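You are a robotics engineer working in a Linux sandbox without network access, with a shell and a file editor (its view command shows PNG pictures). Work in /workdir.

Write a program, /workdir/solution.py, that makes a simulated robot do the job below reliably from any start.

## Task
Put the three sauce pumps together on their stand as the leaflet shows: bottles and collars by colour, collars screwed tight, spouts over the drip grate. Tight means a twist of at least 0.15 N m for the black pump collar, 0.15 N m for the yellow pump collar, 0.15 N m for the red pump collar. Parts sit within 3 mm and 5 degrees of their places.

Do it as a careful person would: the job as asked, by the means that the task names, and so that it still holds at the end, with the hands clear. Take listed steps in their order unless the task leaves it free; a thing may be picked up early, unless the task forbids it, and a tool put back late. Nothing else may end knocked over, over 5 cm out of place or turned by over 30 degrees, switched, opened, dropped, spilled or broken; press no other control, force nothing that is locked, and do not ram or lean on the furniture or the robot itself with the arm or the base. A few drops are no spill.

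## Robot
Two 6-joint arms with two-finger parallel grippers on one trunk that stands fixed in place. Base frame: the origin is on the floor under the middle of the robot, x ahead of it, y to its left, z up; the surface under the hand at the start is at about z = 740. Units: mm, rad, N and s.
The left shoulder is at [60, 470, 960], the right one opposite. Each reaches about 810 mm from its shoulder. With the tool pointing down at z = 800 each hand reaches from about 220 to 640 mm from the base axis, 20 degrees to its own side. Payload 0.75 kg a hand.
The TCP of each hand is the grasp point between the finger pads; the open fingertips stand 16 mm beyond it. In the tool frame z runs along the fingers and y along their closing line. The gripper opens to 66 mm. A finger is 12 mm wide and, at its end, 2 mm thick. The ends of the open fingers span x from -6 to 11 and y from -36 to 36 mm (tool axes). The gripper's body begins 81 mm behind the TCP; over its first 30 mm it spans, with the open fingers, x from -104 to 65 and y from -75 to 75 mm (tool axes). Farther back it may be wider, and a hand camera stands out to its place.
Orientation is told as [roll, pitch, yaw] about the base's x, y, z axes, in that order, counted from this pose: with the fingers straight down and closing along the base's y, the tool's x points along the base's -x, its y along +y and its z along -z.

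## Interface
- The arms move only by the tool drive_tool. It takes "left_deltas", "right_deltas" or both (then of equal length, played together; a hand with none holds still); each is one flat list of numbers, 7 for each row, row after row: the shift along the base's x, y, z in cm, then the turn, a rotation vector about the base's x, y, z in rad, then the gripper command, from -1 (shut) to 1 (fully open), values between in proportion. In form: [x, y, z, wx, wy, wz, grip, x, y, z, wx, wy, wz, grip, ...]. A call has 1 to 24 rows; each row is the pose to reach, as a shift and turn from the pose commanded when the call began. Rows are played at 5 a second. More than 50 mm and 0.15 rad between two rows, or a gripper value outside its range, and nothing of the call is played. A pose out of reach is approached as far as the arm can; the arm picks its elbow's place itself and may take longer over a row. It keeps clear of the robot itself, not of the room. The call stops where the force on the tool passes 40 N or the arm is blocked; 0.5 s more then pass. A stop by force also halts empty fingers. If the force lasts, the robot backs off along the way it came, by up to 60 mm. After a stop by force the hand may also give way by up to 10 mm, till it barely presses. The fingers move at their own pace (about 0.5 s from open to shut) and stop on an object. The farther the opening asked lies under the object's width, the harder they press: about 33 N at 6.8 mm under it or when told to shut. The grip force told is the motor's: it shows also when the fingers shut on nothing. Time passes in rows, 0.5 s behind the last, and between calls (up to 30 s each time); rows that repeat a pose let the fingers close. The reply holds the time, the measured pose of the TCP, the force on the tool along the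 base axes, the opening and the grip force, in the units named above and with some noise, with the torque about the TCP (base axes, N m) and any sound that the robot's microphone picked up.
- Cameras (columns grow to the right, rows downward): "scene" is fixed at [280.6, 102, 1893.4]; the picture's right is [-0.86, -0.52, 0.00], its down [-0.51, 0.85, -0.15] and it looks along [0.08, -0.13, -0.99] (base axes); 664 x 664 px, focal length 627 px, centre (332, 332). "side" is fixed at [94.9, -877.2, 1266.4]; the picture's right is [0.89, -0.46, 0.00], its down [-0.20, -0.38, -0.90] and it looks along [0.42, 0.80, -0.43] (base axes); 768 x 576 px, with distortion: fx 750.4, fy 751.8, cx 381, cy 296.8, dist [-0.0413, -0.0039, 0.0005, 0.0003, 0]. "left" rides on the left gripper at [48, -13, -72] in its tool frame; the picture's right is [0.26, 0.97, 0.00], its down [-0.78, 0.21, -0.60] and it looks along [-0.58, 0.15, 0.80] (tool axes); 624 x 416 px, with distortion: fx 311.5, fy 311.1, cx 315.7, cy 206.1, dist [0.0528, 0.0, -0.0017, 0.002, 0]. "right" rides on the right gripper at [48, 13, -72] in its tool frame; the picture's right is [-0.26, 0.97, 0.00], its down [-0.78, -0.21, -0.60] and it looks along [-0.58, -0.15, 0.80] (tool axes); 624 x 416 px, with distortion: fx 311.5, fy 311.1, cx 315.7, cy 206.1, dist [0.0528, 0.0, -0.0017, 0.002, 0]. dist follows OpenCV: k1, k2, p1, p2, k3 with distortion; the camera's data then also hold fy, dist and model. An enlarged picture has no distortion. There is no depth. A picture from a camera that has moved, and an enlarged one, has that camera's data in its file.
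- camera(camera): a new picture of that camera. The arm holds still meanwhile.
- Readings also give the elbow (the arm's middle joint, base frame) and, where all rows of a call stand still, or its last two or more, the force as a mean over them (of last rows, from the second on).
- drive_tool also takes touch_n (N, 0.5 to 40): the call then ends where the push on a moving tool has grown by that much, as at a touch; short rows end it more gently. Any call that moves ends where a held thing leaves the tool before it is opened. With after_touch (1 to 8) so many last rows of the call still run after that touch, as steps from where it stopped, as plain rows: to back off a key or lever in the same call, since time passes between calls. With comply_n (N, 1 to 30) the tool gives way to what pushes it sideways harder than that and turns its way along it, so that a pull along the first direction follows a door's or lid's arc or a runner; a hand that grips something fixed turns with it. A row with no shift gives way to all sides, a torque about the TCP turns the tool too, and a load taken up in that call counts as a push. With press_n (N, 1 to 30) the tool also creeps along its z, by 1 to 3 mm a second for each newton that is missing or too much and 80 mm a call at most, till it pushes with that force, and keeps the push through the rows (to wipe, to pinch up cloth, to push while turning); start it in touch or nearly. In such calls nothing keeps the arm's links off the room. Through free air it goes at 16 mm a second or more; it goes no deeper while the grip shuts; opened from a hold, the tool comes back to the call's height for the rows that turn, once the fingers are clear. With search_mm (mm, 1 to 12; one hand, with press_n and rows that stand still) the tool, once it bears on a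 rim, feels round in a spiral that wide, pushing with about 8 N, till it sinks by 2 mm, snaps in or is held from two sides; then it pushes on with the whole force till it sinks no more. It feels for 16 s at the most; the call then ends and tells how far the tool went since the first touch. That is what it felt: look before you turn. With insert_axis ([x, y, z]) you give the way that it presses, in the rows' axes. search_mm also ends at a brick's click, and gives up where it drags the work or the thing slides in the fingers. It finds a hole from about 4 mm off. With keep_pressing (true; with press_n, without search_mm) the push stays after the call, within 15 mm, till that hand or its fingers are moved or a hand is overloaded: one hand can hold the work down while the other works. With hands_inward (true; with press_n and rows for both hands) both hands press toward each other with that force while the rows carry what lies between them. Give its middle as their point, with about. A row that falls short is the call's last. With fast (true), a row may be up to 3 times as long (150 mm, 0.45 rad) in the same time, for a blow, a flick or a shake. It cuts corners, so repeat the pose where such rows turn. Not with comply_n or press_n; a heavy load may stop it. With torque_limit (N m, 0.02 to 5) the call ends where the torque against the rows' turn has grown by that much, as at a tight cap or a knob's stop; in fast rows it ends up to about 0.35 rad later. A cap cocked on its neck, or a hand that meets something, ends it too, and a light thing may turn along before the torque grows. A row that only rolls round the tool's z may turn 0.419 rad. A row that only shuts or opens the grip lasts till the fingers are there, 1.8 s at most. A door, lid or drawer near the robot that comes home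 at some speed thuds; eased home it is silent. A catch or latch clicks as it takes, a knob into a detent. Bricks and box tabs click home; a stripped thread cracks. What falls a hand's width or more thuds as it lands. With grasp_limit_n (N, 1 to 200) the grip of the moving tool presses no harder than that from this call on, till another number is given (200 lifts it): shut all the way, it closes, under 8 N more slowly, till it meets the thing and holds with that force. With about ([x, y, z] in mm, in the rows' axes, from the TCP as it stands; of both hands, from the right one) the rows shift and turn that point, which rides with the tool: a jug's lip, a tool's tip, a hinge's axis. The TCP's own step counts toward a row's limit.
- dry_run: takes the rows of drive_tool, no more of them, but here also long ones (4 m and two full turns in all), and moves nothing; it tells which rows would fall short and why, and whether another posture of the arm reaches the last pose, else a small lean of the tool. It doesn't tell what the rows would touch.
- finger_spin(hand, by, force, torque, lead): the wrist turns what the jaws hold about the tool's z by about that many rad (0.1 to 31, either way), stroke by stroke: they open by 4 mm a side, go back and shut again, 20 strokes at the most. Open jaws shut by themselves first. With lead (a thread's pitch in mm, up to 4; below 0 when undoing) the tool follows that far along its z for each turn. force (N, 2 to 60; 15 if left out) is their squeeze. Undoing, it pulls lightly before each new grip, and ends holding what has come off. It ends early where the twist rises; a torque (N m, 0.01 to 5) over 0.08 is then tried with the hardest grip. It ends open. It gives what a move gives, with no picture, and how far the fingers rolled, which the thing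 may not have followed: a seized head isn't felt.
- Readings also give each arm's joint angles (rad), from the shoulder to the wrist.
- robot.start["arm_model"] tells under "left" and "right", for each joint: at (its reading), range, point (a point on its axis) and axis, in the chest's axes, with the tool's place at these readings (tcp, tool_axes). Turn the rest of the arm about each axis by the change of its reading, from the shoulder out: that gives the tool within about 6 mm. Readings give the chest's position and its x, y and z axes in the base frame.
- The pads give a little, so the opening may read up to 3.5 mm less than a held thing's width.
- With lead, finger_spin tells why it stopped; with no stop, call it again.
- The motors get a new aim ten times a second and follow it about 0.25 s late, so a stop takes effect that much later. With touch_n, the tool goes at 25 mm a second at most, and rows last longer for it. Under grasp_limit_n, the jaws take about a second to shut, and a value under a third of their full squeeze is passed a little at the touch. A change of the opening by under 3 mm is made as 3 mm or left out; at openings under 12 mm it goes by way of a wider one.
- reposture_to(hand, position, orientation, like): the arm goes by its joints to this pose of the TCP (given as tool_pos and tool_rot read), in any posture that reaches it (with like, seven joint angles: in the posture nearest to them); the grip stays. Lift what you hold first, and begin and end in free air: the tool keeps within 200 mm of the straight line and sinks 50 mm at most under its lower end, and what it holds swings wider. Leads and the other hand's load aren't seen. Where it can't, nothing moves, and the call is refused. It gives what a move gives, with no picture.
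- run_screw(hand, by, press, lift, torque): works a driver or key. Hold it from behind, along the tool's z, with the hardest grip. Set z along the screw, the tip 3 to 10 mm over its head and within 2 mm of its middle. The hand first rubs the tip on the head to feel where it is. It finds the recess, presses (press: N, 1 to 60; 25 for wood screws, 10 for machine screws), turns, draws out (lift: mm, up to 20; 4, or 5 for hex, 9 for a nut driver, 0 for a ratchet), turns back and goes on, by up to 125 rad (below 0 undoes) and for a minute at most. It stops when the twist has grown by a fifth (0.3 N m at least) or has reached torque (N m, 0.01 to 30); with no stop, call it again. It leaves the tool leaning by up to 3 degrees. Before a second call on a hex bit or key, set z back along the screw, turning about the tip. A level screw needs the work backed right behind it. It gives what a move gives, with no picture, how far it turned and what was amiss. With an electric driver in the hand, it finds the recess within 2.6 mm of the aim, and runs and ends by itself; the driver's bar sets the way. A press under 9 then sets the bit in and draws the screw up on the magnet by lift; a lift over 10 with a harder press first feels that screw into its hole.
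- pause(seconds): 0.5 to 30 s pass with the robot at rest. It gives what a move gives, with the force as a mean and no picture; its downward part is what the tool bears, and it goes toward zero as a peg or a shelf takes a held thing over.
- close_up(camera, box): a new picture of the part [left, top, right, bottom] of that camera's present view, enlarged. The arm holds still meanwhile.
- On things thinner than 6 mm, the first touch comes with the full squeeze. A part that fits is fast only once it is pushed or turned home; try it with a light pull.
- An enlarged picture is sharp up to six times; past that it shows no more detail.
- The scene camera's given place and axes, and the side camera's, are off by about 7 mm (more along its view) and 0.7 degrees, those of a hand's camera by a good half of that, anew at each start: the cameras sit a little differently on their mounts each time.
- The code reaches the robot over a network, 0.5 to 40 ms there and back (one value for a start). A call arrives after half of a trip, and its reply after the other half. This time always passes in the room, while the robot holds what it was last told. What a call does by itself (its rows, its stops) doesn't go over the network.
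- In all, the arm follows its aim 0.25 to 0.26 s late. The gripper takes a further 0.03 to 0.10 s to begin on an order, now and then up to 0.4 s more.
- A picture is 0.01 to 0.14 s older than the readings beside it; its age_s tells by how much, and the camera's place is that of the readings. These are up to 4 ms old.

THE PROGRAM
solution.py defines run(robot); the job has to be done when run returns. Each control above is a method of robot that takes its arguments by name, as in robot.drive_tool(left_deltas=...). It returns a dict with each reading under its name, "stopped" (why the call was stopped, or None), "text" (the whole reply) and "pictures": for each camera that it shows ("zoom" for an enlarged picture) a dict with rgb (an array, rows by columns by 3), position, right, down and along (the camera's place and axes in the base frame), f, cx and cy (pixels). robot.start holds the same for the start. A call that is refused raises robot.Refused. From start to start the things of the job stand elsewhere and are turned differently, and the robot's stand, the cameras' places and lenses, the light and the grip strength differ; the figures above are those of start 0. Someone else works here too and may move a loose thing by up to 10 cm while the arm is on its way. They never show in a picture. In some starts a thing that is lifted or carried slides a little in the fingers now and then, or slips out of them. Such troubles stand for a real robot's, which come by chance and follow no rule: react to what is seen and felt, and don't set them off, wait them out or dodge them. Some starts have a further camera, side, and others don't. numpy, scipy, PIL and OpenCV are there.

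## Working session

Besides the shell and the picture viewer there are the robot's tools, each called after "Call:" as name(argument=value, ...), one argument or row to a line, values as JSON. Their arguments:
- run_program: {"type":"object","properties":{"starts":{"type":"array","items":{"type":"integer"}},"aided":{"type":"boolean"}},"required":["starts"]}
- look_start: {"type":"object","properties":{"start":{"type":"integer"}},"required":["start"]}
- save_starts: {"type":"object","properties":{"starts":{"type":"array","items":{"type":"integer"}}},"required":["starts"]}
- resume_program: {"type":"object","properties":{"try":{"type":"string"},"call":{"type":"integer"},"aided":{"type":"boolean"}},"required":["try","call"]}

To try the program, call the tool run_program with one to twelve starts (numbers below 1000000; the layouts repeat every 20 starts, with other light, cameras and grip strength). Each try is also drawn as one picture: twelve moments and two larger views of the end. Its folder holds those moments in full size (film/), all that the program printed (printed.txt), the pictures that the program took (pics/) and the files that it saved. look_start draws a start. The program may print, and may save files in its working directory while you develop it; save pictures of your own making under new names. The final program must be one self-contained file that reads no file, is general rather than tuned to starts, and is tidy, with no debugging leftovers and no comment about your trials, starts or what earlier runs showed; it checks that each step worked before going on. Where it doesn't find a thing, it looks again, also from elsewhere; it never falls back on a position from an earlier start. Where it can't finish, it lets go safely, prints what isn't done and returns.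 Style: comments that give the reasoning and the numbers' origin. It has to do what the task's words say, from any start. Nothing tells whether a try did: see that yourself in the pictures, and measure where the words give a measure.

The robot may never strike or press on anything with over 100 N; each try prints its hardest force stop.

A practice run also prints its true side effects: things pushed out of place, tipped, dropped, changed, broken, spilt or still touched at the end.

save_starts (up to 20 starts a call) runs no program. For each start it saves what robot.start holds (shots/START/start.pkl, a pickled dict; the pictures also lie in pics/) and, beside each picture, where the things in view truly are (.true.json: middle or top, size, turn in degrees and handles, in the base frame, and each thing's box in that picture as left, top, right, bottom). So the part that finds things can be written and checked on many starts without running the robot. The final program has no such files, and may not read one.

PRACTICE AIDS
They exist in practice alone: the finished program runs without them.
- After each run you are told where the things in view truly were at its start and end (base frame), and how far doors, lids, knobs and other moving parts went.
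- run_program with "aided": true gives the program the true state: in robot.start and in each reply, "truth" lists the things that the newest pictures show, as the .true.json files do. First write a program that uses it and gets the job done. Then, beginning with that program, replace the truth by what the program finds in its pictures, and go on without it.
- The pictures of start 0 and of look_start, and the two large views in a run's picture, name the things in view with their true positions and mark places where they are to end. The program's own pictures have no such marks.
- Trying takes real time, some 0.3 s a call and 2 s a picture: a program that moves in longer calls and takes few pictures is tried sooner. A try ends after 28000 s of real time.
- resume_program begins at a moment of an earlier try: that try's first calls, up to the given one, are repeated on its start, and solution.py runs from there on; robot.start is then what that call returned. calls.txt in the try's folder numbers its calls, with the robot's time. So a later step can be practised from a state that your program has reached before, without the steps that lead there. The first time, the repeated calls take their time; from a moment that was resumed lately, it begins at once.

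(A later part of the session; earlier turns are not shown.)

```bash
cd /workdir; cat src/g_planning.py; sed -n 1,170p src/b_shapes.py
```

```text
# ---------------------------------------------------------------------------
# Choosing grasps, viewpoints and ways that keep clear of everything
# ---------------------------------------------------------------------------

APPROACH = 45.0  # the straight way in to a grasp and out of it

# Ways to look at a point: the distance as a multiple of the best one, the angle from the vertical, the
# bearing and the camera's roll. The point is put 0.3 rad above the picture's middle, clear of the fingers.
VIEWS = np.array([(far, lean, rz(bearing) @ ry(-lean) @ -Z, pose(R=rz(bearing) @ ry(-lean) @ frame(-Z, -Y) @ rz(roll) @ rx(-0.3)))
                  for far, lean, bearing, roll
                  in itertools.product((1, 1.25, 1.6, 2.1), np.arange(0.1, 1.4, 0.16), np.arange(0, 6.2, 0.26), (-0.7, 0, 0.7))],
                 [("far", float), ("lean", float), ("sight", float, 3), ("camera", float, (4, 4))])


@dataclasses.dataclass
class Plan:
    arm: Arm
    thing: Thing
    entry: np.ndarray   # the tool's pose in the thing's frame as the fingers go in,
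    grasp: np.ndarray   # and once they have closed
    width: float
    opening: float      # on the way in
    target: np.ndarray  # the thing's pose at the end
    cost: float


def sample(costs, count):
    """The indices of so many of the finite costs: most of the cheapest, and ever fewer of the dearer."""
    order = np.argsort(costs)[:np.isfinite(costs).sum()]
    return order if len(order) <= count else order[np.unique(np.int_(np.linspace(0, 1, count) ** 2 * (len(order) - 1)))]


class Planner:
    def __init__(self, world, arms):
        self.world, self.arms = world, arms
        self.mishaps = 0  # in the present step,
        self.detours = 0  # and how often a part has been laid down anew in it

    def whim(self, *features):
        """After mishaps, a smooth random cost over the options, so that the next try goes otherwise."""
        setbacks = self.mishaps + max(self.detours - 1, 0)
        chance, features = np.random.default_rng([self.mishaps, setbacks]), np.concatenate(features, -1)
        return 0.2 * min(setbacks, 4) * (1 + np.sin(features @ chance.normal(0, 2, features.shape[-1]) + chance.uniform(0, 2 * np.pi)))

    def other(self, arm):
        return next(a for a in self.arms.values() if a is not arm)

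    def obstacles(self, *but):
        return [*self.world.shapes(*but), (TRUNK, np.eye(4))]

    def hand_fits(self, arm, tool, opening, obstacles, care=1.0):
        """With full care the fingers come no nearer than 1 mm, and the rest of the arm, which nothing
        watches, no nearer than 8 mm. With half of it or less the fingers may graze."""
        forearm, near = links(arm.base, posture(arm.base, tool))[0], 3 * care - 2
        return (clearance(fingers(tool, opening), obstacles, near) >= near
                and clearance([(PALM, tool), (ARM_TUBE, forearm)], obstacles, 8 * care) >= 8 * care)

    def effort(self, arm, tools, widths, obstacles, lift=APPROACH, care=1.0):
        """What it costs to have the hand about these widths at these poses: strain, tilt, and a closing
        line that is not level. It is infinite where the hand does not fit, or the arm could not draw back and lift."""
        q = posture(arm.base, tools)
        cost = (strain(q, 0.16 * care - 0.04) + 0.5 * np.arccos(np.clip(-tools[..., 2, 2], -1, 1)) ** 2 + 3 * np.abs(tools[..., 2, 1])
                + self.whim(tools[..., :3, 2], tools[..., :3, 1] / 2))
        good = np.isfinite(cost)
        for others in backed(tools, APPROACH), shifted(tools, Z * lift):
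            p = posture(arm.base, others[good])
            good[good] = workable(p, 0.16 * care - 0.08) & (np.abs(p - q[good]).max(-1) < 1.3 - 0.4 * care)
        good[good] = may_fit(tools[good], np.broadcast_to(widths, good.shape)[good] + 4.5, obstacles, 3 * care - 2)
        return np.where(good, cost, np.inf)

    def opening_for(self, arm, thing, T, tool, grasp, width, spread, care):
        """The widest opening at which the hand gets in to a thing that lies at T; None if there is none,
        or if the closing fingers, or the thing as they turn it, would meet something else."""
        around, own = self.obstacles(thing), [(thing.kind.body, T)]
        lying = clearance([(thing.shape, T)], around, 0)
        if self.hand_fits(arm, tool, width, around, care) and clearance([(thing.shape, tool @ inverse(grasp))], around, 0) > lying - 2:
            for spare in 10, 7, 1.5 + 3 * care:
                opening = min(spread + 2 * spare, OPEN)
                if all(self.hand_fits(arm, backed(tool, back), opening, around + own, care) for back in (0, 12, 28, APPROACH)):
                    return opening
        return None

    def room_at(self, arm, thing, target, grasp, width, care):
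        """Whether the hand can set the thing down there, open and draw back."""
        around, tool = self.obstacles(thing), target @ grasp
        return all(self.hand_fits(arm, T, min(width + (4.5 if thing.kind in LONG else 8), OPEN), around, care)
                   for T in (tool, backed(tool, 20), backed(tool, APPROACH), shifted(tool, Z * APPROACH)))

    def ways_in(self, kind, T, daring):
        """Grasps of a thing that lies at T: the tool's poses on the way in, and in the thing's frame once the
        fingers have closed, the width then and the spread before, and the costs. Daring adds the odd grips,
        and draws random variants: pointed between the steps, up to 3 mm off the middle of the pads, and up
        to 60 degrees askew, so that the closing fingers (14 mm wide) turn the thing."""
        grasps, widths, costs = kind.grasps(daring)
        if not daring:
            return T @ grasps, grasps, widths, widths, costs
        chance = np.random.default_rng([self.mishaps, self.detours])
        some = chance.integers(len(grasps), size=min(60 * len(grasps), 60000))
        lean, aside, twist = chance.uniform(-1, 1, (3, len(some))) * [[0.09], [3], [rad(60)]]
        twist *= chance.random(len(some)) < 0.6
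        grasps = backed(grasps[some], -12)
        grasps[:, :3, :3] = grasps[:, :3, :3] @ Rotation.from_rotvec(np.outer(lean, Y)).as_matrix()
        grasps = shifted(grasps, grasps[:, :3, 0] * aside[:, None])
        tools = T @ grasps
        tools[:, :3, :3] = Rotation.from_rotvec(np.outer(twist, Z)).as_matrix() @ tools[:, :3, :3]
        spreads = (widths[some] + 14 * np.abs(np.sin(twist))) / np.cos(twist)
        costs = np.where(spreads < OPEN - 8, costs[some] + 2 * np.abs(twist) + np.abs(aside) / 6, np.inf)
        return backed(tools, 12), backed(grasps, 12), widths[some], spreads, costs

    def plan(self, thing, targets, lift=APPROACH, extra=0.0, start=None, daring=False, care=1.0):
        """The cheapest way to take a thing and bring it to one of these poses from lift above; extra
        is a cost for each of them. None if there is no way."""
        start, around = thing.T if start is None else start, self.obstacles(thing)
        tools, grasps, widths, spreads, own = self.ways_in(thing.kind, start, daring)
        options, extra = [], np.broadcast_to(extra, len(targets))
        targets, extra = targets[np.isfinite(extra)], extra[np.isfinite(extra)]
        for arm in self.arms.values():
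            picks = self.effort(arm, tools, spreads, around, care=care) + own + self.whim(grasps[:, :3, 3] / 30)
            chosen = sample(picks, 150000 // (len(targets) + 1))
            costs = picks[chosen, None] + self.effort(arm, targets @ grasps[chosen, None], widths[chosen, None], around, lift) + extra
            options += [(row[k], arm, g, k) for g, row in zip(chosen, costs) for k in np.argsort(row)[:6] if row[k] < np.inf]
        openings, best, checks = {}, None, 0
        for cost, arm, g, k in sorted(options, key=lambda option: option[0]):
            if (best and cost > best.cost) or checks > (150 if best else 600):
                break
            if (arm, g) not in openings:
                openings[arm, g] = self.opening_for(arm, thing, start, tools[g], grasps[g], widths[g], spreads[g], care)
                checks += 1
            if (opening := openings[arm, g]) is None:
                continue
            cost += 0.12 * (min(spreads[g] + 20, OPEN) - opening)
            if not best or cost < best.cost:
                checks += 1
                if self.room_at(arm, thing, targets[k], grasps[g], widths[g], 1.0):
                    best = Plan(arm, thing, inverse(start) @ tools[g], grasps[g], widths[g], opening, targets[k], cost)
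        return best

    def best_target(self, arm, targets, lift, extra=0.0):
        """Which of these poses the hand best brings its load to as it is held; None if it can to none."""
        for care in 1.0, 0.5:
            costs = self.effort(arm, targets @ arm.grasp, arm.width, self.obstacles(arm.load), lift, care) + extra
            for k in sample(costs, 200):
                if self.room_at(arm, arm.load, targets[k], arm.grasp, arm.width, care):
                    return targets[k]
        return None

    def stops(self, thing, rests, keep_out=()):
        """Poses in which a thing can be left on the table or the plain board, and their costs: it needs 20 mm of
        room all round and is best off with 45, and near is better than far. Room is read off a map with cells of 5 mm."""
        world = self.world
        corner, size = world.front @ pose([*BARE[0], 0]), np.ptp(BARE, axis=0)
        free = np.pad(np.ones(np.int_(size / 5) - 2, np.uint8), 1)
        for shape, T in [*world.shapes(thing), *keep_out]:
            for hull in shape.hulls:
                outline = cv2.convexHull(np.int32(apply(inverse(corner) @ T, hull.points)[:, 1::-1] / 5).copy())
                cv2.drawContours(free, [outline], 0, 0, 1 if shape is BOARD.shape else cv2.FILLED)
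        places = apply(corner, block(np.arange(0, size[0], 25), np.arange(0, size[1], 25), [2]))
        places = places[world.in_sight(places)]
        if world.board.T is not None:
            places[:, 2] += 8 * (BOARD.shape.distance(apply(inverse(world.board.T), places)) < 0)
        lies = np.array([levelled(thing.kind, T) for up in rests for T in resting(thing.kind, up, (0, 0), rad(10 if thing.shape.radius > 100 else 20), True)])
        poses = np.concatenate([shifted(lies, place - Z * TABLE) for place in places])
        local = inverse(corner) @ poses
        points = thing.shape.skin[::len(thing.shape.skin) // 60] @ local[:, :2, :3].transpose(0, 2, 1) + local[:, None, :2, 3]
        i, j = np.clip(np.int_(points / 5), 0, np.subtract(free.shape, 1)).T
        room = 5 * cv2.distanceTransform(free, cv2.DIST_L2, 3)[i, j].min(0)
        costs = np.where(room < 20, np.inf, np.maximum(45 - room, 0) / 25 + norm(poses[:, :3, 3] - thing.middle, axis=1) / 1000)
        # Those that both hands can reach are few, and get a sample of their own.
        shared = np.all([norm((poses[:, :3, 3] - arm.base)[:, :2], axis=1) < 680 for arm in self.arms.values()], 0)
        ranks = costs + self.whim(poses[:, :2, 3] / 100)
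        chosen = np.union1d(sample(ranks, 900), sample(np.where(shared, ranks, np.inf), 900))
        if not len(chosen):
            raise Trouble(f"there is no room to set the {thing.name} down")
        return poses[chosen], costs[chosen]

    def plan_by_table(self, thing, targets, lift, keep_out=()):
        """A way to set a thing down on the table so that it can then be brought to one of the targets,
        with as little daring as it takes. Failing that, or with no targets, so that it is easy to take."""
        kind, around = thing.kind, self.obstacles(thing)
        stops, costs = self.stops(thing, kind.rests[:kind.flat], keep_out)
        grasps, widths, own = kind.grasps()
        easy, onward = np.full((2, len(stops)), np.inf)
        for arm in self.arms.values():
            ends = own if targets is None else own + self.effort(arm, targets @ grasps[:, None], widths[:, None], around, lift).min(1)
            for least, bases in (easy, own), (onward, ends):
                some = sample(bases, 200)
                picks = self.effort(arm, shifted(stops, Z * -2)[:, None] @ grasps[some], widths[some], around) + bases[some]
                np.minimum(least, picks.min(1, initial=np.inf), out=least)
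        ventures = [dict(), *[dict(daring=True, care=care) for care in (1.0, 0.5, 0.2)]]
        # How a round thing is turned about its axis makes no other stop.
        weights = [50 * bool(kind.symmetry), 50 * bool(kind.symmetry), 50, 1]
        for venture in ventures:
            fallback = None
            for _ in range(5):
                plan = self.plan(thing, stops, extra=costs + onward, **venture)
                if plan is None:
                    break
                start = shifted(plan.target, Z * -2)
                if targets is None or self.plan(thing, targets, lift, start=start):
                    return plan
                fallback = fallback or (self.plan(thing, targets, lift, start=start, care=0.5) and plan)
                onward[np.abs((stops - plan.target) * weights).max((1, 2)) < 40] = np.inf
            if fallback:
                return fallback
        # Else elsewhere; a thing that is upside down is best laid on its side, from where it can be stood up.
        costs += easy - stops[:, 2, 2] + 2 * (norm((stops - thing.T)[:, :2, 3], axis=1) < 60)
        return next(filter(None, (self.plan(thing, stops, extra=costs, **venture) for venture in ventures)), None)

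    def direct(self, part, targets, lift):
        """A way to bring a part as it lies; with half the margins once it has been laid down for that."""
        return self.plan(part, targets, lift) or (self.plan(part, targets, lift, care=0.5) if self.detours else None)

    def hindrance(self, thing, keep_out):
        """The nearest loose part without which a hand could take a thing."""
        others = [part for part in self.world.parts if part is not thing and part.T is not None and not part.fitted]
        for other in sorted(others, key=lambda part: norm(part.middle - thing.middle) - part.shape.radius)[:3]:
            with supposing(other, None):
                helps = self.plan_by_table(thing, None, 0, keep_out)
            if helps and self.plan_by_table(other, None, 0, keep_out):
                return other
        raise Trouble(f"no hand can take the {thing.name} as it lies")

    def viewpoint(self, arm, marks, distance, slant, across=None, unlike=(), but=None, steep=False):
        """A posture from which the hand's camera sees most of these points, and its cost: from about
        this distance and angle from the vertical, and 45 degrees or more from the directions unlike.
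        With across it is at right angles to that direction if it can be, and beside the other arm.
        A steep one is as near to the vertical as the views come."""
        point, other = marks.mean(0), self.other(arm).body()
        loads, beside = [a.load for a in self.arms.values()], other * (across is not None)
        obstacles, screens = self.obstacles(*loads), self.world.shapes(*loads, but) + other[:4]
        far, lean, sights = VIEWS["far"], VIEWS["lean"], VIEWS["sight"]
        tools = shifted(VIEWS["camera"], point - sights * distance * far[:, None]) @ inverse(arm.mount)
        q = posture(arm.base, tools)
        costs = strain(q) + 1.5 * far + 1.5 * np.abs(lean - slant) + 0.25 * np.abs(q - arm.q).max(1) + self.whim(sights)
        costs += sum(17 * np.maximum(sights @ direction - 0.7, 0) for direction in unlike)
        costs[steep & (lean > lean.min())] = np.inf
        if across is not None:
            costs += 2.5 * (sights @ across) ** 2
        best = None, np.inf
        for k in np.argsort(np.nan_to_num(costs, nan=np.inf))[:700]:
            if not costs[k] < best[1]:
                break
            cost = costs[k] + 5 * hidden(marks, (tools[k] @ arm.mount)[:3, 3], screens).mean()
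            if cost < best[1] and clearance(arm.body(q[k]), obstacles, 25) >= 25 and clearance(arm.body(q[k]), beside, 60) >= 60:
                best = q[k], cost
        return best

    def route(self, arm, q, obstacles):
        """Corners of a clear way to a posture: straight if it can be, else lifted by the shoulder,
        else folded in between. It keeps 20 mm from everything, or failing that, as much as it can."""
        ends, tight = [arm.q, q], []
        margins = [clearance(arm.body(end), obstacles, 20) for end in ends]
        for rank, (level, fold) in enumerate([*itertools.product((0, 800, 860, 920, 980), [0]), *itertools.product((0, 860, 980), (0.5, 1))]):
            lows = [min(lowest(shape, T) for shape, T in arm.body(end)[1:]) for end in ends]
            first, last = (end - np.eye(6)[1] * min(max(level - low, 0) / norm(forward(0, end)[:2, 3]), 0.8) for end, low in zip(ends, lows))
            corners = [first, *[end + fold * (parked(arm.hand) - end) * [0, 1, 1, 0, 0, 0] for end in (first, last) if fold], last, q]
            path = along([arm.q, *corners])
            way = np.cumsum(norm(np.diff([forward(0, p)[:3, 3] for p in path], axis=0, prepend=[forward(0, arm.q)[:3, 3]]), axis=1))
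            # Near its ends the way cannot be wider than they are.
            needed = np.minimum(20, np.minimum(margins[0] + 0.2 * way, margins[1] + 0.2 * (way[-1] - way)) - 2)
            gaps = np.array([clearance(arm.body(p), obstacles, least) for p, least in zip(path, needed)])
            if np.all(gaps >= needed):
                return corners
            if gaps.min() > min(*margins, 8) - 4:
                tight.append(((needed - gaps).sum() + rank, corners))
        return min(tight, key=lambda option: option[0])[1] if tight else None

    def travel(self, arm, q):
        """Go to a posture, after parking the other arm if it is in the way."""
        other = self.other(arm)
        corners = self.route(arm, q, self.obstacles(arm.load))
        if corners is None:
            raise NoWay(f"no clear way for the {arm.hand} arm")
        if any(clearance(arm.body(p), other.body(), 35, 0) < 35 for p in along([arm.q, *corners])):
            if other.load:
                corners = self.route(arm, q, self.obstacles(arm.load, other.load) + other.body())
            else:
                self.park(other)
        if corners is None:
            raise NoWay(f"no way for the {arm.hand} arm past the other")
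        arm.make_sure()
        arm.follow(corners)

    def park(self, *arms):
        """Where no way is clear by the model, the arm is lifted first."""
        moves = {}
        for arm in arms:
            if np.abs(arm.q - parked(arm.hand)).max() > 0.1:
                corners = self.route(arm, parked(arm.hand), self.obstacles(arm.load) + self.other(arm).body())
                moves[arm] = corners or [arm.q - np.eye(6)[1] * 0.4, parked(arm.hand)]
        if moves:
            follow_together(moves)


def along(corners):
    """Joint vectors between these corners, so close that no part of the hand moves more than 25 mm."""
    reach = np.array([650, 650, 500, 220, 220, 120])
    return [q for a, b in zip(corners, corners[1:]) for q in np.linspace(a, b, 2 + int(norm((b - a) * reach) / 25))[1:]]


# ---------------------------------------------------------------------------
# Shapes: unions of convex solids, with the rims of holes drawn on as marks.
# One description serves for fitting to pictures and for keeping clear.
# ---------------------------------------------------------------------------

def ring(z, radius, half=(0, 0), at=(0, 0)):
    """A circle at the height z; with half sizes, a rectangle with corners of that radius."""
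    turn = np.linspace(0, np.pi / 2, 5 if any(half) else 9)
    quarter = np.column_stack([np.cos(turn), np.sin(turn)]) * radius + np.maximum(np.subtract(half, radius), 0)
    flat = np.vstack([quarter, quarter[::-1] * [-1, 1], -quarter, quarter[::-1] * [1, -1]]) + at
    return np.column_stack([flat, np.full(len(flat), float(z))])


def lathe(*profile):
    """The points of a round solid, from pairs of height and radius."""
    return np.vstack([ring(z, radius) for z, radius in profile])


def slab(low, high, half, corner, at=(0, 0)):
    return np.vstack([ring(z, corner, half, at) for z in (low, high)])


def block(xs, ys, zs):
    return np.array(list(itertools.product(xs, ys, zs)), float)


def rod(a, b, radius):
    along = np.subtract(b, a)
    return apply(pose(a, frame(along, X)), lathe((0, radius), (norm(along), radius)))


class Shape:
    def __init__(self, solids, marks=(), blur=0.15, ribbed=False, sides=1.0):
        """blur is how far (mm) highlights and rounded edges move the outline in a picture.
        A ribbed shape stands for a coil, which has no clean outline and is known by its stripes.
        sides is how much the edges along x count beside the others."""
        self.blur, self.ribbed = blur, ribbed
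        self.hulls = [ConvexHull(points) for points in solids]
        self.corners = np.vstack([hull.points[hull.vertices] for hull in self.hulls])
        self.middle, self.half = (self.corners.min(0) + self.corners.max(0)) / 2, np.ptp(self.corners, axis=0) / 2
        self.radius = norm(self.corners - self.middle, axis=1).max()
        self.levers = np.array([norm(np.cross(self.corners - self.middle, axis), axis=1).max() for axis in np.eye(3)])
        planes = [np.unique(np.round(hull.equations, 5), axis=0) for hull in self.hulls]
        self.planes, self.firsts = np.vstack(planes), np.cumsum([0] + [len(p) for p in planes[:-1]])
        # An edge is its two ends and the normals of its two faces. Marks get opposite normals,
        # which makes them count from every side.
        edges = [[a, b, Z, -Z] for loop in marks for a, b in zip(loop, np.roll(loop, -1, 0))]
        for hull in self.hulls:
            normals = hull.equations[:, :3]
            for (i, k), j in np.ndenumerate(hull.neighbors):
                if i < j and normals[i] @ normals[j] < 0.9999:
                    edges.append([*hull.points[np.delete(hull.simplices[i], k)], normals[i], normals[j]])
        self.edges = np.array(edges)
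        self.sharp = (self.edges[:, 2] * self.edges[:, 3]).sum(1) < np.cos(rad(50))
        spans = self.edges[:, 1] - self.edges[:, 0]
        weights = np.where(np.abs(unit(spans)[:, 0]) > 0.98, sides, 1.0)
        self.weights = weights / np.average(weights, weights=norm(spans, axis=1))

    def skin(self):
        """Points on the surface, 2.5 mm apart (farther on large things)."""
        step = max(2.5, self.radius / 28)
        triangles = np.vstack([hull.points[hull.simplices] for hull in self.hulls])
        area = norm(np.cross(triangles[:, 1] - triangles[:, 0], triangles[:, 2] - triangles[:, 0]), axis=1) / 2
        chance = np.random.default_rng(0)
        count = int(6 * area.sum() / step**2)
        points = np.einsum("nk,nkd->nd", chance.dirichlet([1, 1, 1], count),
                           triangles[chance.choice(len(area), count, p=area / area.sum())])
        rims = self.edges[self.sharp]
        points = np.vstack([self.corners, *np.linspace(rims[:, 0], rims[:, 1], 60), points])
        return points[np.unique(np.floor(points / step), axis=0, return_index=True)[1]]

    def core(self):
        """A few points well inside."""
        chance = np.random.default_rng(0)
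        points = self.middle + self.half * chance.uniform(-1, 1, (4000, 3))
        depth = self.distance(points)
        return points[depth < 0.3 * depth.min()][:24]

    def distance(self, points):
        """How far these points lie outside (negative: inside); too small off the corners."""
        heights = points @ self.planes[:, :3].T + self.planes[:, 3]
        return np.maximum.reduceat(heights, self.firsts, axis=-1).min(-1)

    def hides(self, eye, points, grown=-0.3):
        """Whether the solids, grown by so much, stand between the eye and each point."""
        rate = (points - eye) @ self.planes[:, :3].T
        at = (grown - self.planes[:, :3] @ eye - self.planes[:, 3]) / np.where(rate == 0, 1e-9, rate)
        enter = np.maximum.reduceat(np.where(rate < 0, at, 0), self.firsts, axis=1)
        leave = np.minimum.reduceat(np.where(rate < 0, 1, at), self.firsts, axis=1)
        return (enter < np.minimum(leave, 1)).any(1)

    def showing(self, eye):
        """The running length, as seen from there, of the edges that face the eye or bound the shape."""
        a, b, first, second = self.edges.transpose(1, 0, 2)
        sight = unit(eye - a)
        facing = (first * sight).sum(1) > 0, (second * sight).sum(1) > 0
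        return np.cumsum(self.weights * norm(np.cross(b - a, sight), axis=1) * ((facing[0] != facing[1]) | (self.sharp & facing[0])))

    def outline(self, eye, count):
        """Points and directions of the edges that show from there, evenly spread as seen."""
        a, b, ends = self.edges[:, 0], self.edges[:, 1], self.showing(eye)
        at = (np.arange(count) + 0.5) * ends[-1] / count
        which = np.searchsorted(ends, at)
        starts = np.r_[0, ends][which]
        along = (b - a)[which]
        points = a[which] + along * ((at - starts) / (ends[which] - starts))[:, None]
        seen = ~self.hides(eye, points)
        return points[seen], unit(along[seen])


def lowest(shape, T):
    return (T[..., 2, None, :3] * shape.corners).sum(-1).min(-1) + T[..., 2, 3]


def clearance(moving, obstacles, enough=10.0, floor=TABLE):
    """The least gap between two lists of shapes with poses, or to the table; at most enough."""
    least, radii = enough, np.array([other.radius for other, _ in obstacles])
    middles = np.reshape([place[:3, :3] @ other.middle + place[:3, 3] for other, place in obstacles], (-1, 3))
    for shape, T in moving:
        least = min(least, (shape.corners @ T[2, :3]).min() + T[2, 3] - floor)
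        back = inverse(T)
        beyond = norm(np.maximum(np.abs(apply(back, middles) - shape.middle) - shape.half, 0), axis=1) - radii
        for other, place in itertools.compress(obstacles, beyond < max(least, 0)):
            into = back @ place
            pairs = (shape, other, into), (other, shape, inverse(into))
            if all(np.all(np.abs(apply(M, b.middle) - a.middle) < a.half + np.abs(M[:3, :3]) @ b.half + least) for a, b, M in pairs):
                for a, b, M in pairs:
                    points = apply(M, b.skin)
                    points = points[np.all(np.abs(points - a.middle) < a.half + max(least, 0), axis=1)]
                    least = min(least, a.distance(points).min(initial=least))
    return least


# The hand in its tool frame, as measured in pictures of it: a finger, which tapers to its tip,
# and the slide's housing with the camera, the block opposite that, and the wrist.
TIP = np.array([2.0, 0.0, 16.0])
_tip, _root = block((-5, 9), (0, 2.5), [16]), block((-24, 31), (7, 31), [-62])
_edges = [np.vstack([_tip + (_root - _tip) * share for share in (0, 0.12, 0.3, 0.55, 1)]) * [1, s, 1] for s in (1, -1)]
FINGERS = [Shape([points]) for points in _edges]
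PALM = Shape([block((-35, 37), (-76, 76), (-112, -62)), block((36, 68), (-28, 28), (-110, -74)),
              block((-112, -35), (-33, 33), (-140, -82)), block((-45, 45), (-40, 40), (-235, -112))])
ARM_TUBE = Shape([block((-30, FOREARM + 30), (-38, 38), (-35, 35))])
TRUNK = Shape([block((-300, 180), (-610, 610), (780, 845))])  # the platform that carries the arms, with 12 mm to spare


def fingers(T, opening):
    return [(finger, shifted(T, T[:3, 1] * s * opening / 2)) for finger, s in zip(FINGERS, (1, -1))]


def gripper(T, opening):
    return [*fingers(T, opening), (PALM, T)]


def may_fit(tools, openings, obstacles, least):
    """A quick sieve for many tool poses: whether points on the hand's edges keep that gap."""
    if len(tools) > 3000:  # in portions, to save memory
        return np.concatenate([may_fit(tools[k:k + 3000], openings[k:k + 3000], obstacles, least) for k in range(0, len(tools), 3000)])
    sides = np.repeat([Y / 2, -Y / 2, 0 * Y], [*map(len, _edges), len(PALM.corners)], 0)
    points = (np.vstack([*_edges, PALM.corners]) + openings[:, None, None] * sides) @ tools[:, :3, :3].transpose(0, 2, 1) + tools[:, None, :3, 3]
    good = points[..., 2].min(1) >= TABLE + least
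    for shape, T in obstacles:
        near = np.flatnonzero(good & (norm(tools[:, :3, 3] - apply(T, shape.middle), axis=1) < shape.radius + 190))
        local = apply(inverse(T), points[near])
        rows, columns = np.nonzero(np.all(np.abs(local - shape.middle) < shape.half + least, -1))
        good[near[rows[shape.distance(local[rows, columns]) < least]]] = False
    return good
```

```bash
cd /workdir; grep -n "TROUBLE\|check head\|check spring\|floor\|take head\|take spring" runs/063_start160/log.txt | cut -c1-220 | tail -50; echo; grep -h "take head" runs/063_start*/log.txt | cut -c1-200 | head -50
```

```text
82:[159 t262 c83] take head right cost 2.18 tool [ 414.03 -154.56  767.06] [-0.01 -0.31 -0.95] grasp [-12.31   2.17  32.  ] 32.0 0.0
83:[162 t293 c84] recheck head 0.48 [-2.04 -2.3  -2.37 -0.82 -0.48 -0.24]
324:[556 t866 c154] take spring right cost 0.23 tool [ 335.82 -264.    775.63] [-0.28 -0.18 -0.94] grasp [-3.96  4.71 27.56] 32.0 0.0
325:[558 t877 c154] recheck spring 0.67 [ 0.31 -0.12 -0.54 -0.1  -1.57  0.01]
411:[634 t948 c160] check spring 0.21 [ 0.44  1.16 20.16  7.5   5.37  0.2 ]
414:[639 t969 c161]   floor black 0.15 3.2
422:[644 t980 c170] take spring right cost 0.0 tool [ 438.86 -349.04  777.  ] [-0.  0. -1.] grasp [-1.    1.73 29.  ] 32.0 0.0
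423:[646 t990 c170] recheck spring 0.65 [-1.14 -1.36  1.11 -1.47 -1.09 -0.02]
457:[686 t1034 c173] check spring 0.44 [-1.15 -1.08 12.78 -8.33  4.91  0.22]
461:[690 t1044 c173]   floor yellow 0.1 3.5
468:[694 t1052 c183] take spring right cost 1.2 tool [ 297.18 -240.8   757.96] [-0.17 -0.02 -0.98] grasp [ 0.   11.96 20.64] 32.0 0.0
469:[696 t1062 c183] recheck spring 0.6 [-1.96 -0.85  0.61  0.24 -2.04 -0.43]
503:[730 t1097 c186] check spring 0.0 [ 0.17 -0.5  13.02 -6.11  3.3  -0.25]
506:[735 t1112 c186]   floor red 0.11 3.5
570:[857 t1289 c201] TROUBLE fit_part the yellow collar is not where it was seen ['fit_part', 'advance', 'fetch', 'look_at', 'miss']
734:[1234 t1792 c230] take head right cost 1.62 tool [ 289.56 -324.83  760.92] [ 0.09 -0.35 -0.93] grasp [-9.83  0.   33.98] 32.0 0.0
735:[1236 t1800 c230] recheck head 0.39 [ 0.08 -0.16  1.03 -0.43 -0.   -0.07]
778:[1287 t1861 c233] check head 0.72 [-1.35  0.17 -0.14  3.74  0.95  0.52]
780:[1290 t1870 c234] check head spout black 0.59 -80.0 4.2
785:[1307 t1899 c235] check head spout black 0.56 -1.1 3.8
793:[1316 t1923 c247] take head right cost 1.5 tool [ 431.63 -278.55  771.41] [ 0.28 -0.28 -0.92] grasp [-9.68  1.71 33.98] 32.0 0.0
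794:[1319 t1938 c247] recheck head 0.4 [-1.3  -1.2  -1.91  1.62 -0.14 -0.88]
837:[1374 t1998 c251] check head 0.65 [-2.03 -0.12 -0.1   3.38  1.78 -1.08]
839:[1377 t2005 c252] check head spout yellow 0.48 -97.6 5.2
845:[1396 t2034 c253] check head spout yellow 0.56 0.1 2.4
851:[1400 t2042 c257] take head right cost 1.54 tool [ 409.75 -513.75  761.23] [-0.03  0.34 -0.94] grasp [-9.68  1.71 33.98] 32.0 0.0
852:[1402 t2052 c258] recheck head 0.51 [ 0.03  0.51 -2.02 -1.66  0.05 -0.2 ]
887:[1444 t2103 c261] check head 0.21 [ 3.43 -1.86 -3.84 -4.37  1.09 -7.33]
888:[1444 t2103 c261] TROUBLE fit_part the head has not stayed where it was put ['fit_part', 'advance', 'insert', 'put_in', 'see_home', 'check']
895:[1469 t2146 c284] TROUBLE fit_part the head is not where it was seen ['fit_part', 'advance', 'fetch', 'look_at', 'miss']
901:[1494 t2201 c311] TROUBLE fit_part the head is not where it was seen ['fit_part', 'advance', 'fetch', 'look_at', 'miss']
907:[1519 t2252 c330] TROUBLE fit_part the head is not where it was seen ['fit_part', 'advance', 'fetch', 'look_at', 'miss']
913:[1543 t2296 c348] TROUBLE fit_part the head is not where it was seen ['fit_part', 'advance', 'fetch', 'look_at', 'miss']
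920:[1566 t2333 c365] TROUBLE fit_part the head is not where it was seen ['fit_part', 'advance', 'fetch', 'look_at', 'miss']
926:[1590 t2375 c381] TROUBLE fit_part the head is not where it was seen ['fit_part', 'advance', 'fetch', 'look_at', 'miss']

[159 t262 c83] take head right cost 2.18 tool [ 414.03 -154.56  767.06] [-0.01 -0.31 -0.95] grasp [-12.31   2.17  32.  ] 32.0 0.0
[1234 t1792 c230] take head right cost 1.62 tool [ 289.56 -324.83  760.92] [ 0.09 -0.35 -0.93] grasp [-9.83  0.   33.98] 32.0 0.0
[1316 t1923 c247] take head right cost 1.5 tool [ 431.63 -278.55  771.41] [ 0.28 -0.28 -0.92] grasp [-9.68  1.71 33.98] 32.0 0.0
[1400 t2042 c257] take head right cost 1.54 tool [ 409.75 -513.75  761.23] [-0.03  0.34 -0.94] grasp [-9.68  1.71 33.98] 32.0 0.0
[1290 t1713 c240] take head right cost 1.54 tool [ 292.02 -210.45  764.13] [-0.2  -0.16 -0.97] grasp [-9.68  1.71 33.98] 32.0 0.0
[1359 t1816 c249] take head right cost 1.78 tool [ 317.03 -168.05  767.04] [ 0.28 -0.17 -0.95] grasp [-12.24   2.16  28.4 ] 32.0 0.0
[1424 t1913 c301] take head right cost 4.23 tool [ 454.3  -374.27  770.91] [ 0.1  -0.17 -0.98] grasp [-12.5   0.   32. ] 21.0 0.0
[468 t637 c126] take head right cost 2.38 tool [ 300.81 -110.43  764.37] [ 0.01  0.15 -0.99] grasp [-12.31   2.17  36.  ] 32.0 0.0
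[1481 t2201 c291] take head right cost 1.55 tool [ 445.62 -534.88  760.74] [-0.14 -0.33 -0.93] grasp [-9.68  1.71 33.98] 32.0 0.0
[1554 t2315 c308] take head right cost 2.49 tool [ 452.43 -439.78  770.2 ] [ 0.06  0.21 -0.98] grasp [-11.06   0.    36.15] 26.0 0.0
[1655 t2478 c336] take head right cost 1.9 tool [ 478.67 -254.78  796.18] [-0.23 -0.52 -0.82] grasp [-0.94  1.63 64.02] 46.0 0.0
[1180 t1698 c258] take head left cost 1.83 tool [358.99 -32.82 766.96] [ 0.16 -0.04 -0.99] grasp [-12.31   2.17  36.  ] 32.0 0.0
[1271 t1875 c275] take head right cost 1.6 tool [ 448.94 -175.86  770.2 ] [-0.2  -0.03 -0.98] grasp [-10.89   1.92  36.15] 32.0 0.0
[1385 t2067 c322] take head right cost 5.32 tool [ 557.43 -356.31  782.16] [-0.03 -0.35 -0.94] grasp [-22.8    6.08  52.6 ] 34.7 0.0
[1427 t2151 c338] take head left cost 6.28 tool [419.91 -15.21 786.33] [ 0.61 -0.2  -0.77] grasp [ 9.42  1.66 13.71] 32.0 0.0
[1476 t2240 c355] take head left cost 2.32 tool [452.15 454.69 769.95] [ 0.09  0.35 -0.93] grasp [11.65  2.05 26.52] 32.0 0.0
[1331 t1869 c264] take head right cost 3.4 tool [ 525.58 -393.15  775.98] [ 0.13  0.03 -0.99] grasp [-12.47  -2.2   30.2 ] 21.0 0.0
[1462 t2021 c276] take head right cost 1.71 tool [ 435.97 -404.67  769.02] [ 0.1   0.34 -0.93] grasp [-9.83  0.   33.98] 32.0 0.0
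[1541 t2138 c286] take head right cost 1.74 tool [ 355.45 -201.73  771.52] [ 0.24 -0.17 -0.95] grasp [-10.89   1.92  36.15] 32.0 0.0
[1576 t2186 c298] take head right cost 2.49 tool [ 356.88 -198.76  769.46] [ 0.38 -0.22 -0.9 ] grasp [-9.68  1.71 33.98] 32.0 0.0
[988 t1428 c189] take head right cost 0.07 tool [ 481.72 -406.62  812.31] [ 0.2   0.05 -0.98] grasp [-0.02  0.06 64.18] 46.0 0.0
[1055 t1528 c199] take head right cost 0.38 tool [ 489.22 -317.61  810.01] [-0.4  -0.23 -0.89] grasp [-3.62  6.26 61.53] 46.0 0.0
[1123 t1622 c220] take head right cost 2.71 tool [ 349.   -462.61  765.63] [-0.07  0.11 -0.99] grasp [-12.31   2.17  36.  ] 32.0 0.0
[1165 t1694 c232] take head right cost 5.11 tool [ 470.05 -112.7   761.4 ] [ 0.03 -0.04 -1.  ] grasp [-12.95 -41.71  54.58] 26.8 0.0
[1620 t2256 c295] take head right cost 0.83 tool [ 514.12 -351.54  810.68] [ 0.59 -0.3  -0.75] grasp [-2.77 -4.8  62.71] 46.0 0.0
[1705 t2406 c313] take head right cost 1.44 tool [ 448.72 -222.81  770.5 ] [-0.3   0.18 -0.94] grasp [-9.68  1.71 33.98] 32.0 0.0
[1775 t2523 c331] take head right cost 1.67 tool [ 320.29 -172.4   765.86] [ 0.   -0.04 -1.  ] grasp [-11.78   2.08  34.14] 32.0 0.0
[1134 t1571 c222] take head right cost 1.18 tool [ 495.71 -164.52  810.63] [ 0.62 -0.28 -0.74] grasp [-2.77 -4.8  62.71] 46.0 0.0
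[1211 t1702 c232] take head right cost 1.56 tool [ 453.3  -248.75  772.31] [ 0.2   0.01 -0.98] grasp [-10.89   1.92  36.15] 32.0 0.0
[1312 t1871 c242] take head right cost 1.84 tool [ 468.4  -382.6   771.32] [ 0.01  0.09 -1.  ] grasp [12.47  2.2  30.2 ] 32.0 0.0
[1237 t1728 c236] take head right cost 1.56 tool [ 402.99 -364.79  768.98] [-0.22 -0.28 -0.93] grasp [-9.83  0.   33.98] 32.0 0.0
[1298 t1827 c246] take head right cost 3.72 tool [ 452.19 -331.07  770.79] [ 0.2   0.11 -0.97] grasp [-11.06   0.    36.15] 21.0 0.0
[1372 t1951 c277] take head right cost 2.62 tool [ 433.11 -180.75  766.98] [-0.05 -0.07 -1.  ] grasp [12.31  2.17 36.  ] 32.0 0.0
[1416 t2044 c302] take head right cost 7.36 tool [473.88 -97.57 760.72] [-0.37  0.37 -0.85] grasp [  8.83 -35.67  59.71] 15.8 0.0
[1449 t2130 c286] take head right cost 1.8 tool [ 475.95 -215.83  773.09] [-0.03  0.01 -1.  ] grasp [-11.78   2.08  34.14] 32.0 0.0
[1522 t2251 c295] take head right cost 2.02 tool [ 381.13 -241.67  773.9 ] [ 0.17 -0.   -0.99] grasp [-12.47   2.2   30.2 ] 32.0 0.0
[1604 t2367 c306] take head right cost 3.44 tool [ 503.32 -285.68  779.31] [ 0.34  0.26 -0.91] grasp [ 6.32  7.53 33.98] 32.0 0.0
[152 t225 c72] take head right cost 2.22 tool [ 355.67 -190.83  770.71] [-0.16 -0.05 -0.99] grasp [-12.31   2.17  32.  ] 32.0 0.0
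[1046 t1505 c193] take head right cost 0.29 tool [ 470.91 -317.22  812.09] [ 0.35 -0.16 -0.92] grasp [-0.94 -1.63 64.02] 46.0 0.0
[1115 t1603 c209] take head right cost 1.53 tool [ 523.61 -526.68  762.43] [-0.02  0.41 -0.91] grasp [-9.68  1.71 33.98] 32.0 0.0
[1187 t1716 c218] take head right cost 1.75 tool [ 469.07 -466.57  765.49] [-0.  0. -1.] grasp [-12.5   0.   32. ] 32.0 0.0
[1182 t1779 c230] take head right cost 5.51 tool [428.23 -26.67 765.97] [-0.  0. -1.] grasp [-13.  -26.   52.3] 26.8 0.0
[1285 t1941 c242] take head right cost 1.7 tool [ 474.57 -240.98  809.48] [ 0.77 -0.2  -0.61] grasp [-1.85 -6.9  61.6 ] 46.0 0.0
[1368 t2068 c272] take head right cost 4.18 tool [513.51 -43.67 784.59] [ 0.35 -0.02 -0.94] grasp [23.35 -2.8  52.6 ] 34.7 0.0
[1409 t2146 c282] take head right cost 2.69 tool [ 645.75 -368.8   762.43] [ 0.29 -0.03 -0.96] grasp [12.47 -2.2  30.2 ] 32.0 0.0
```

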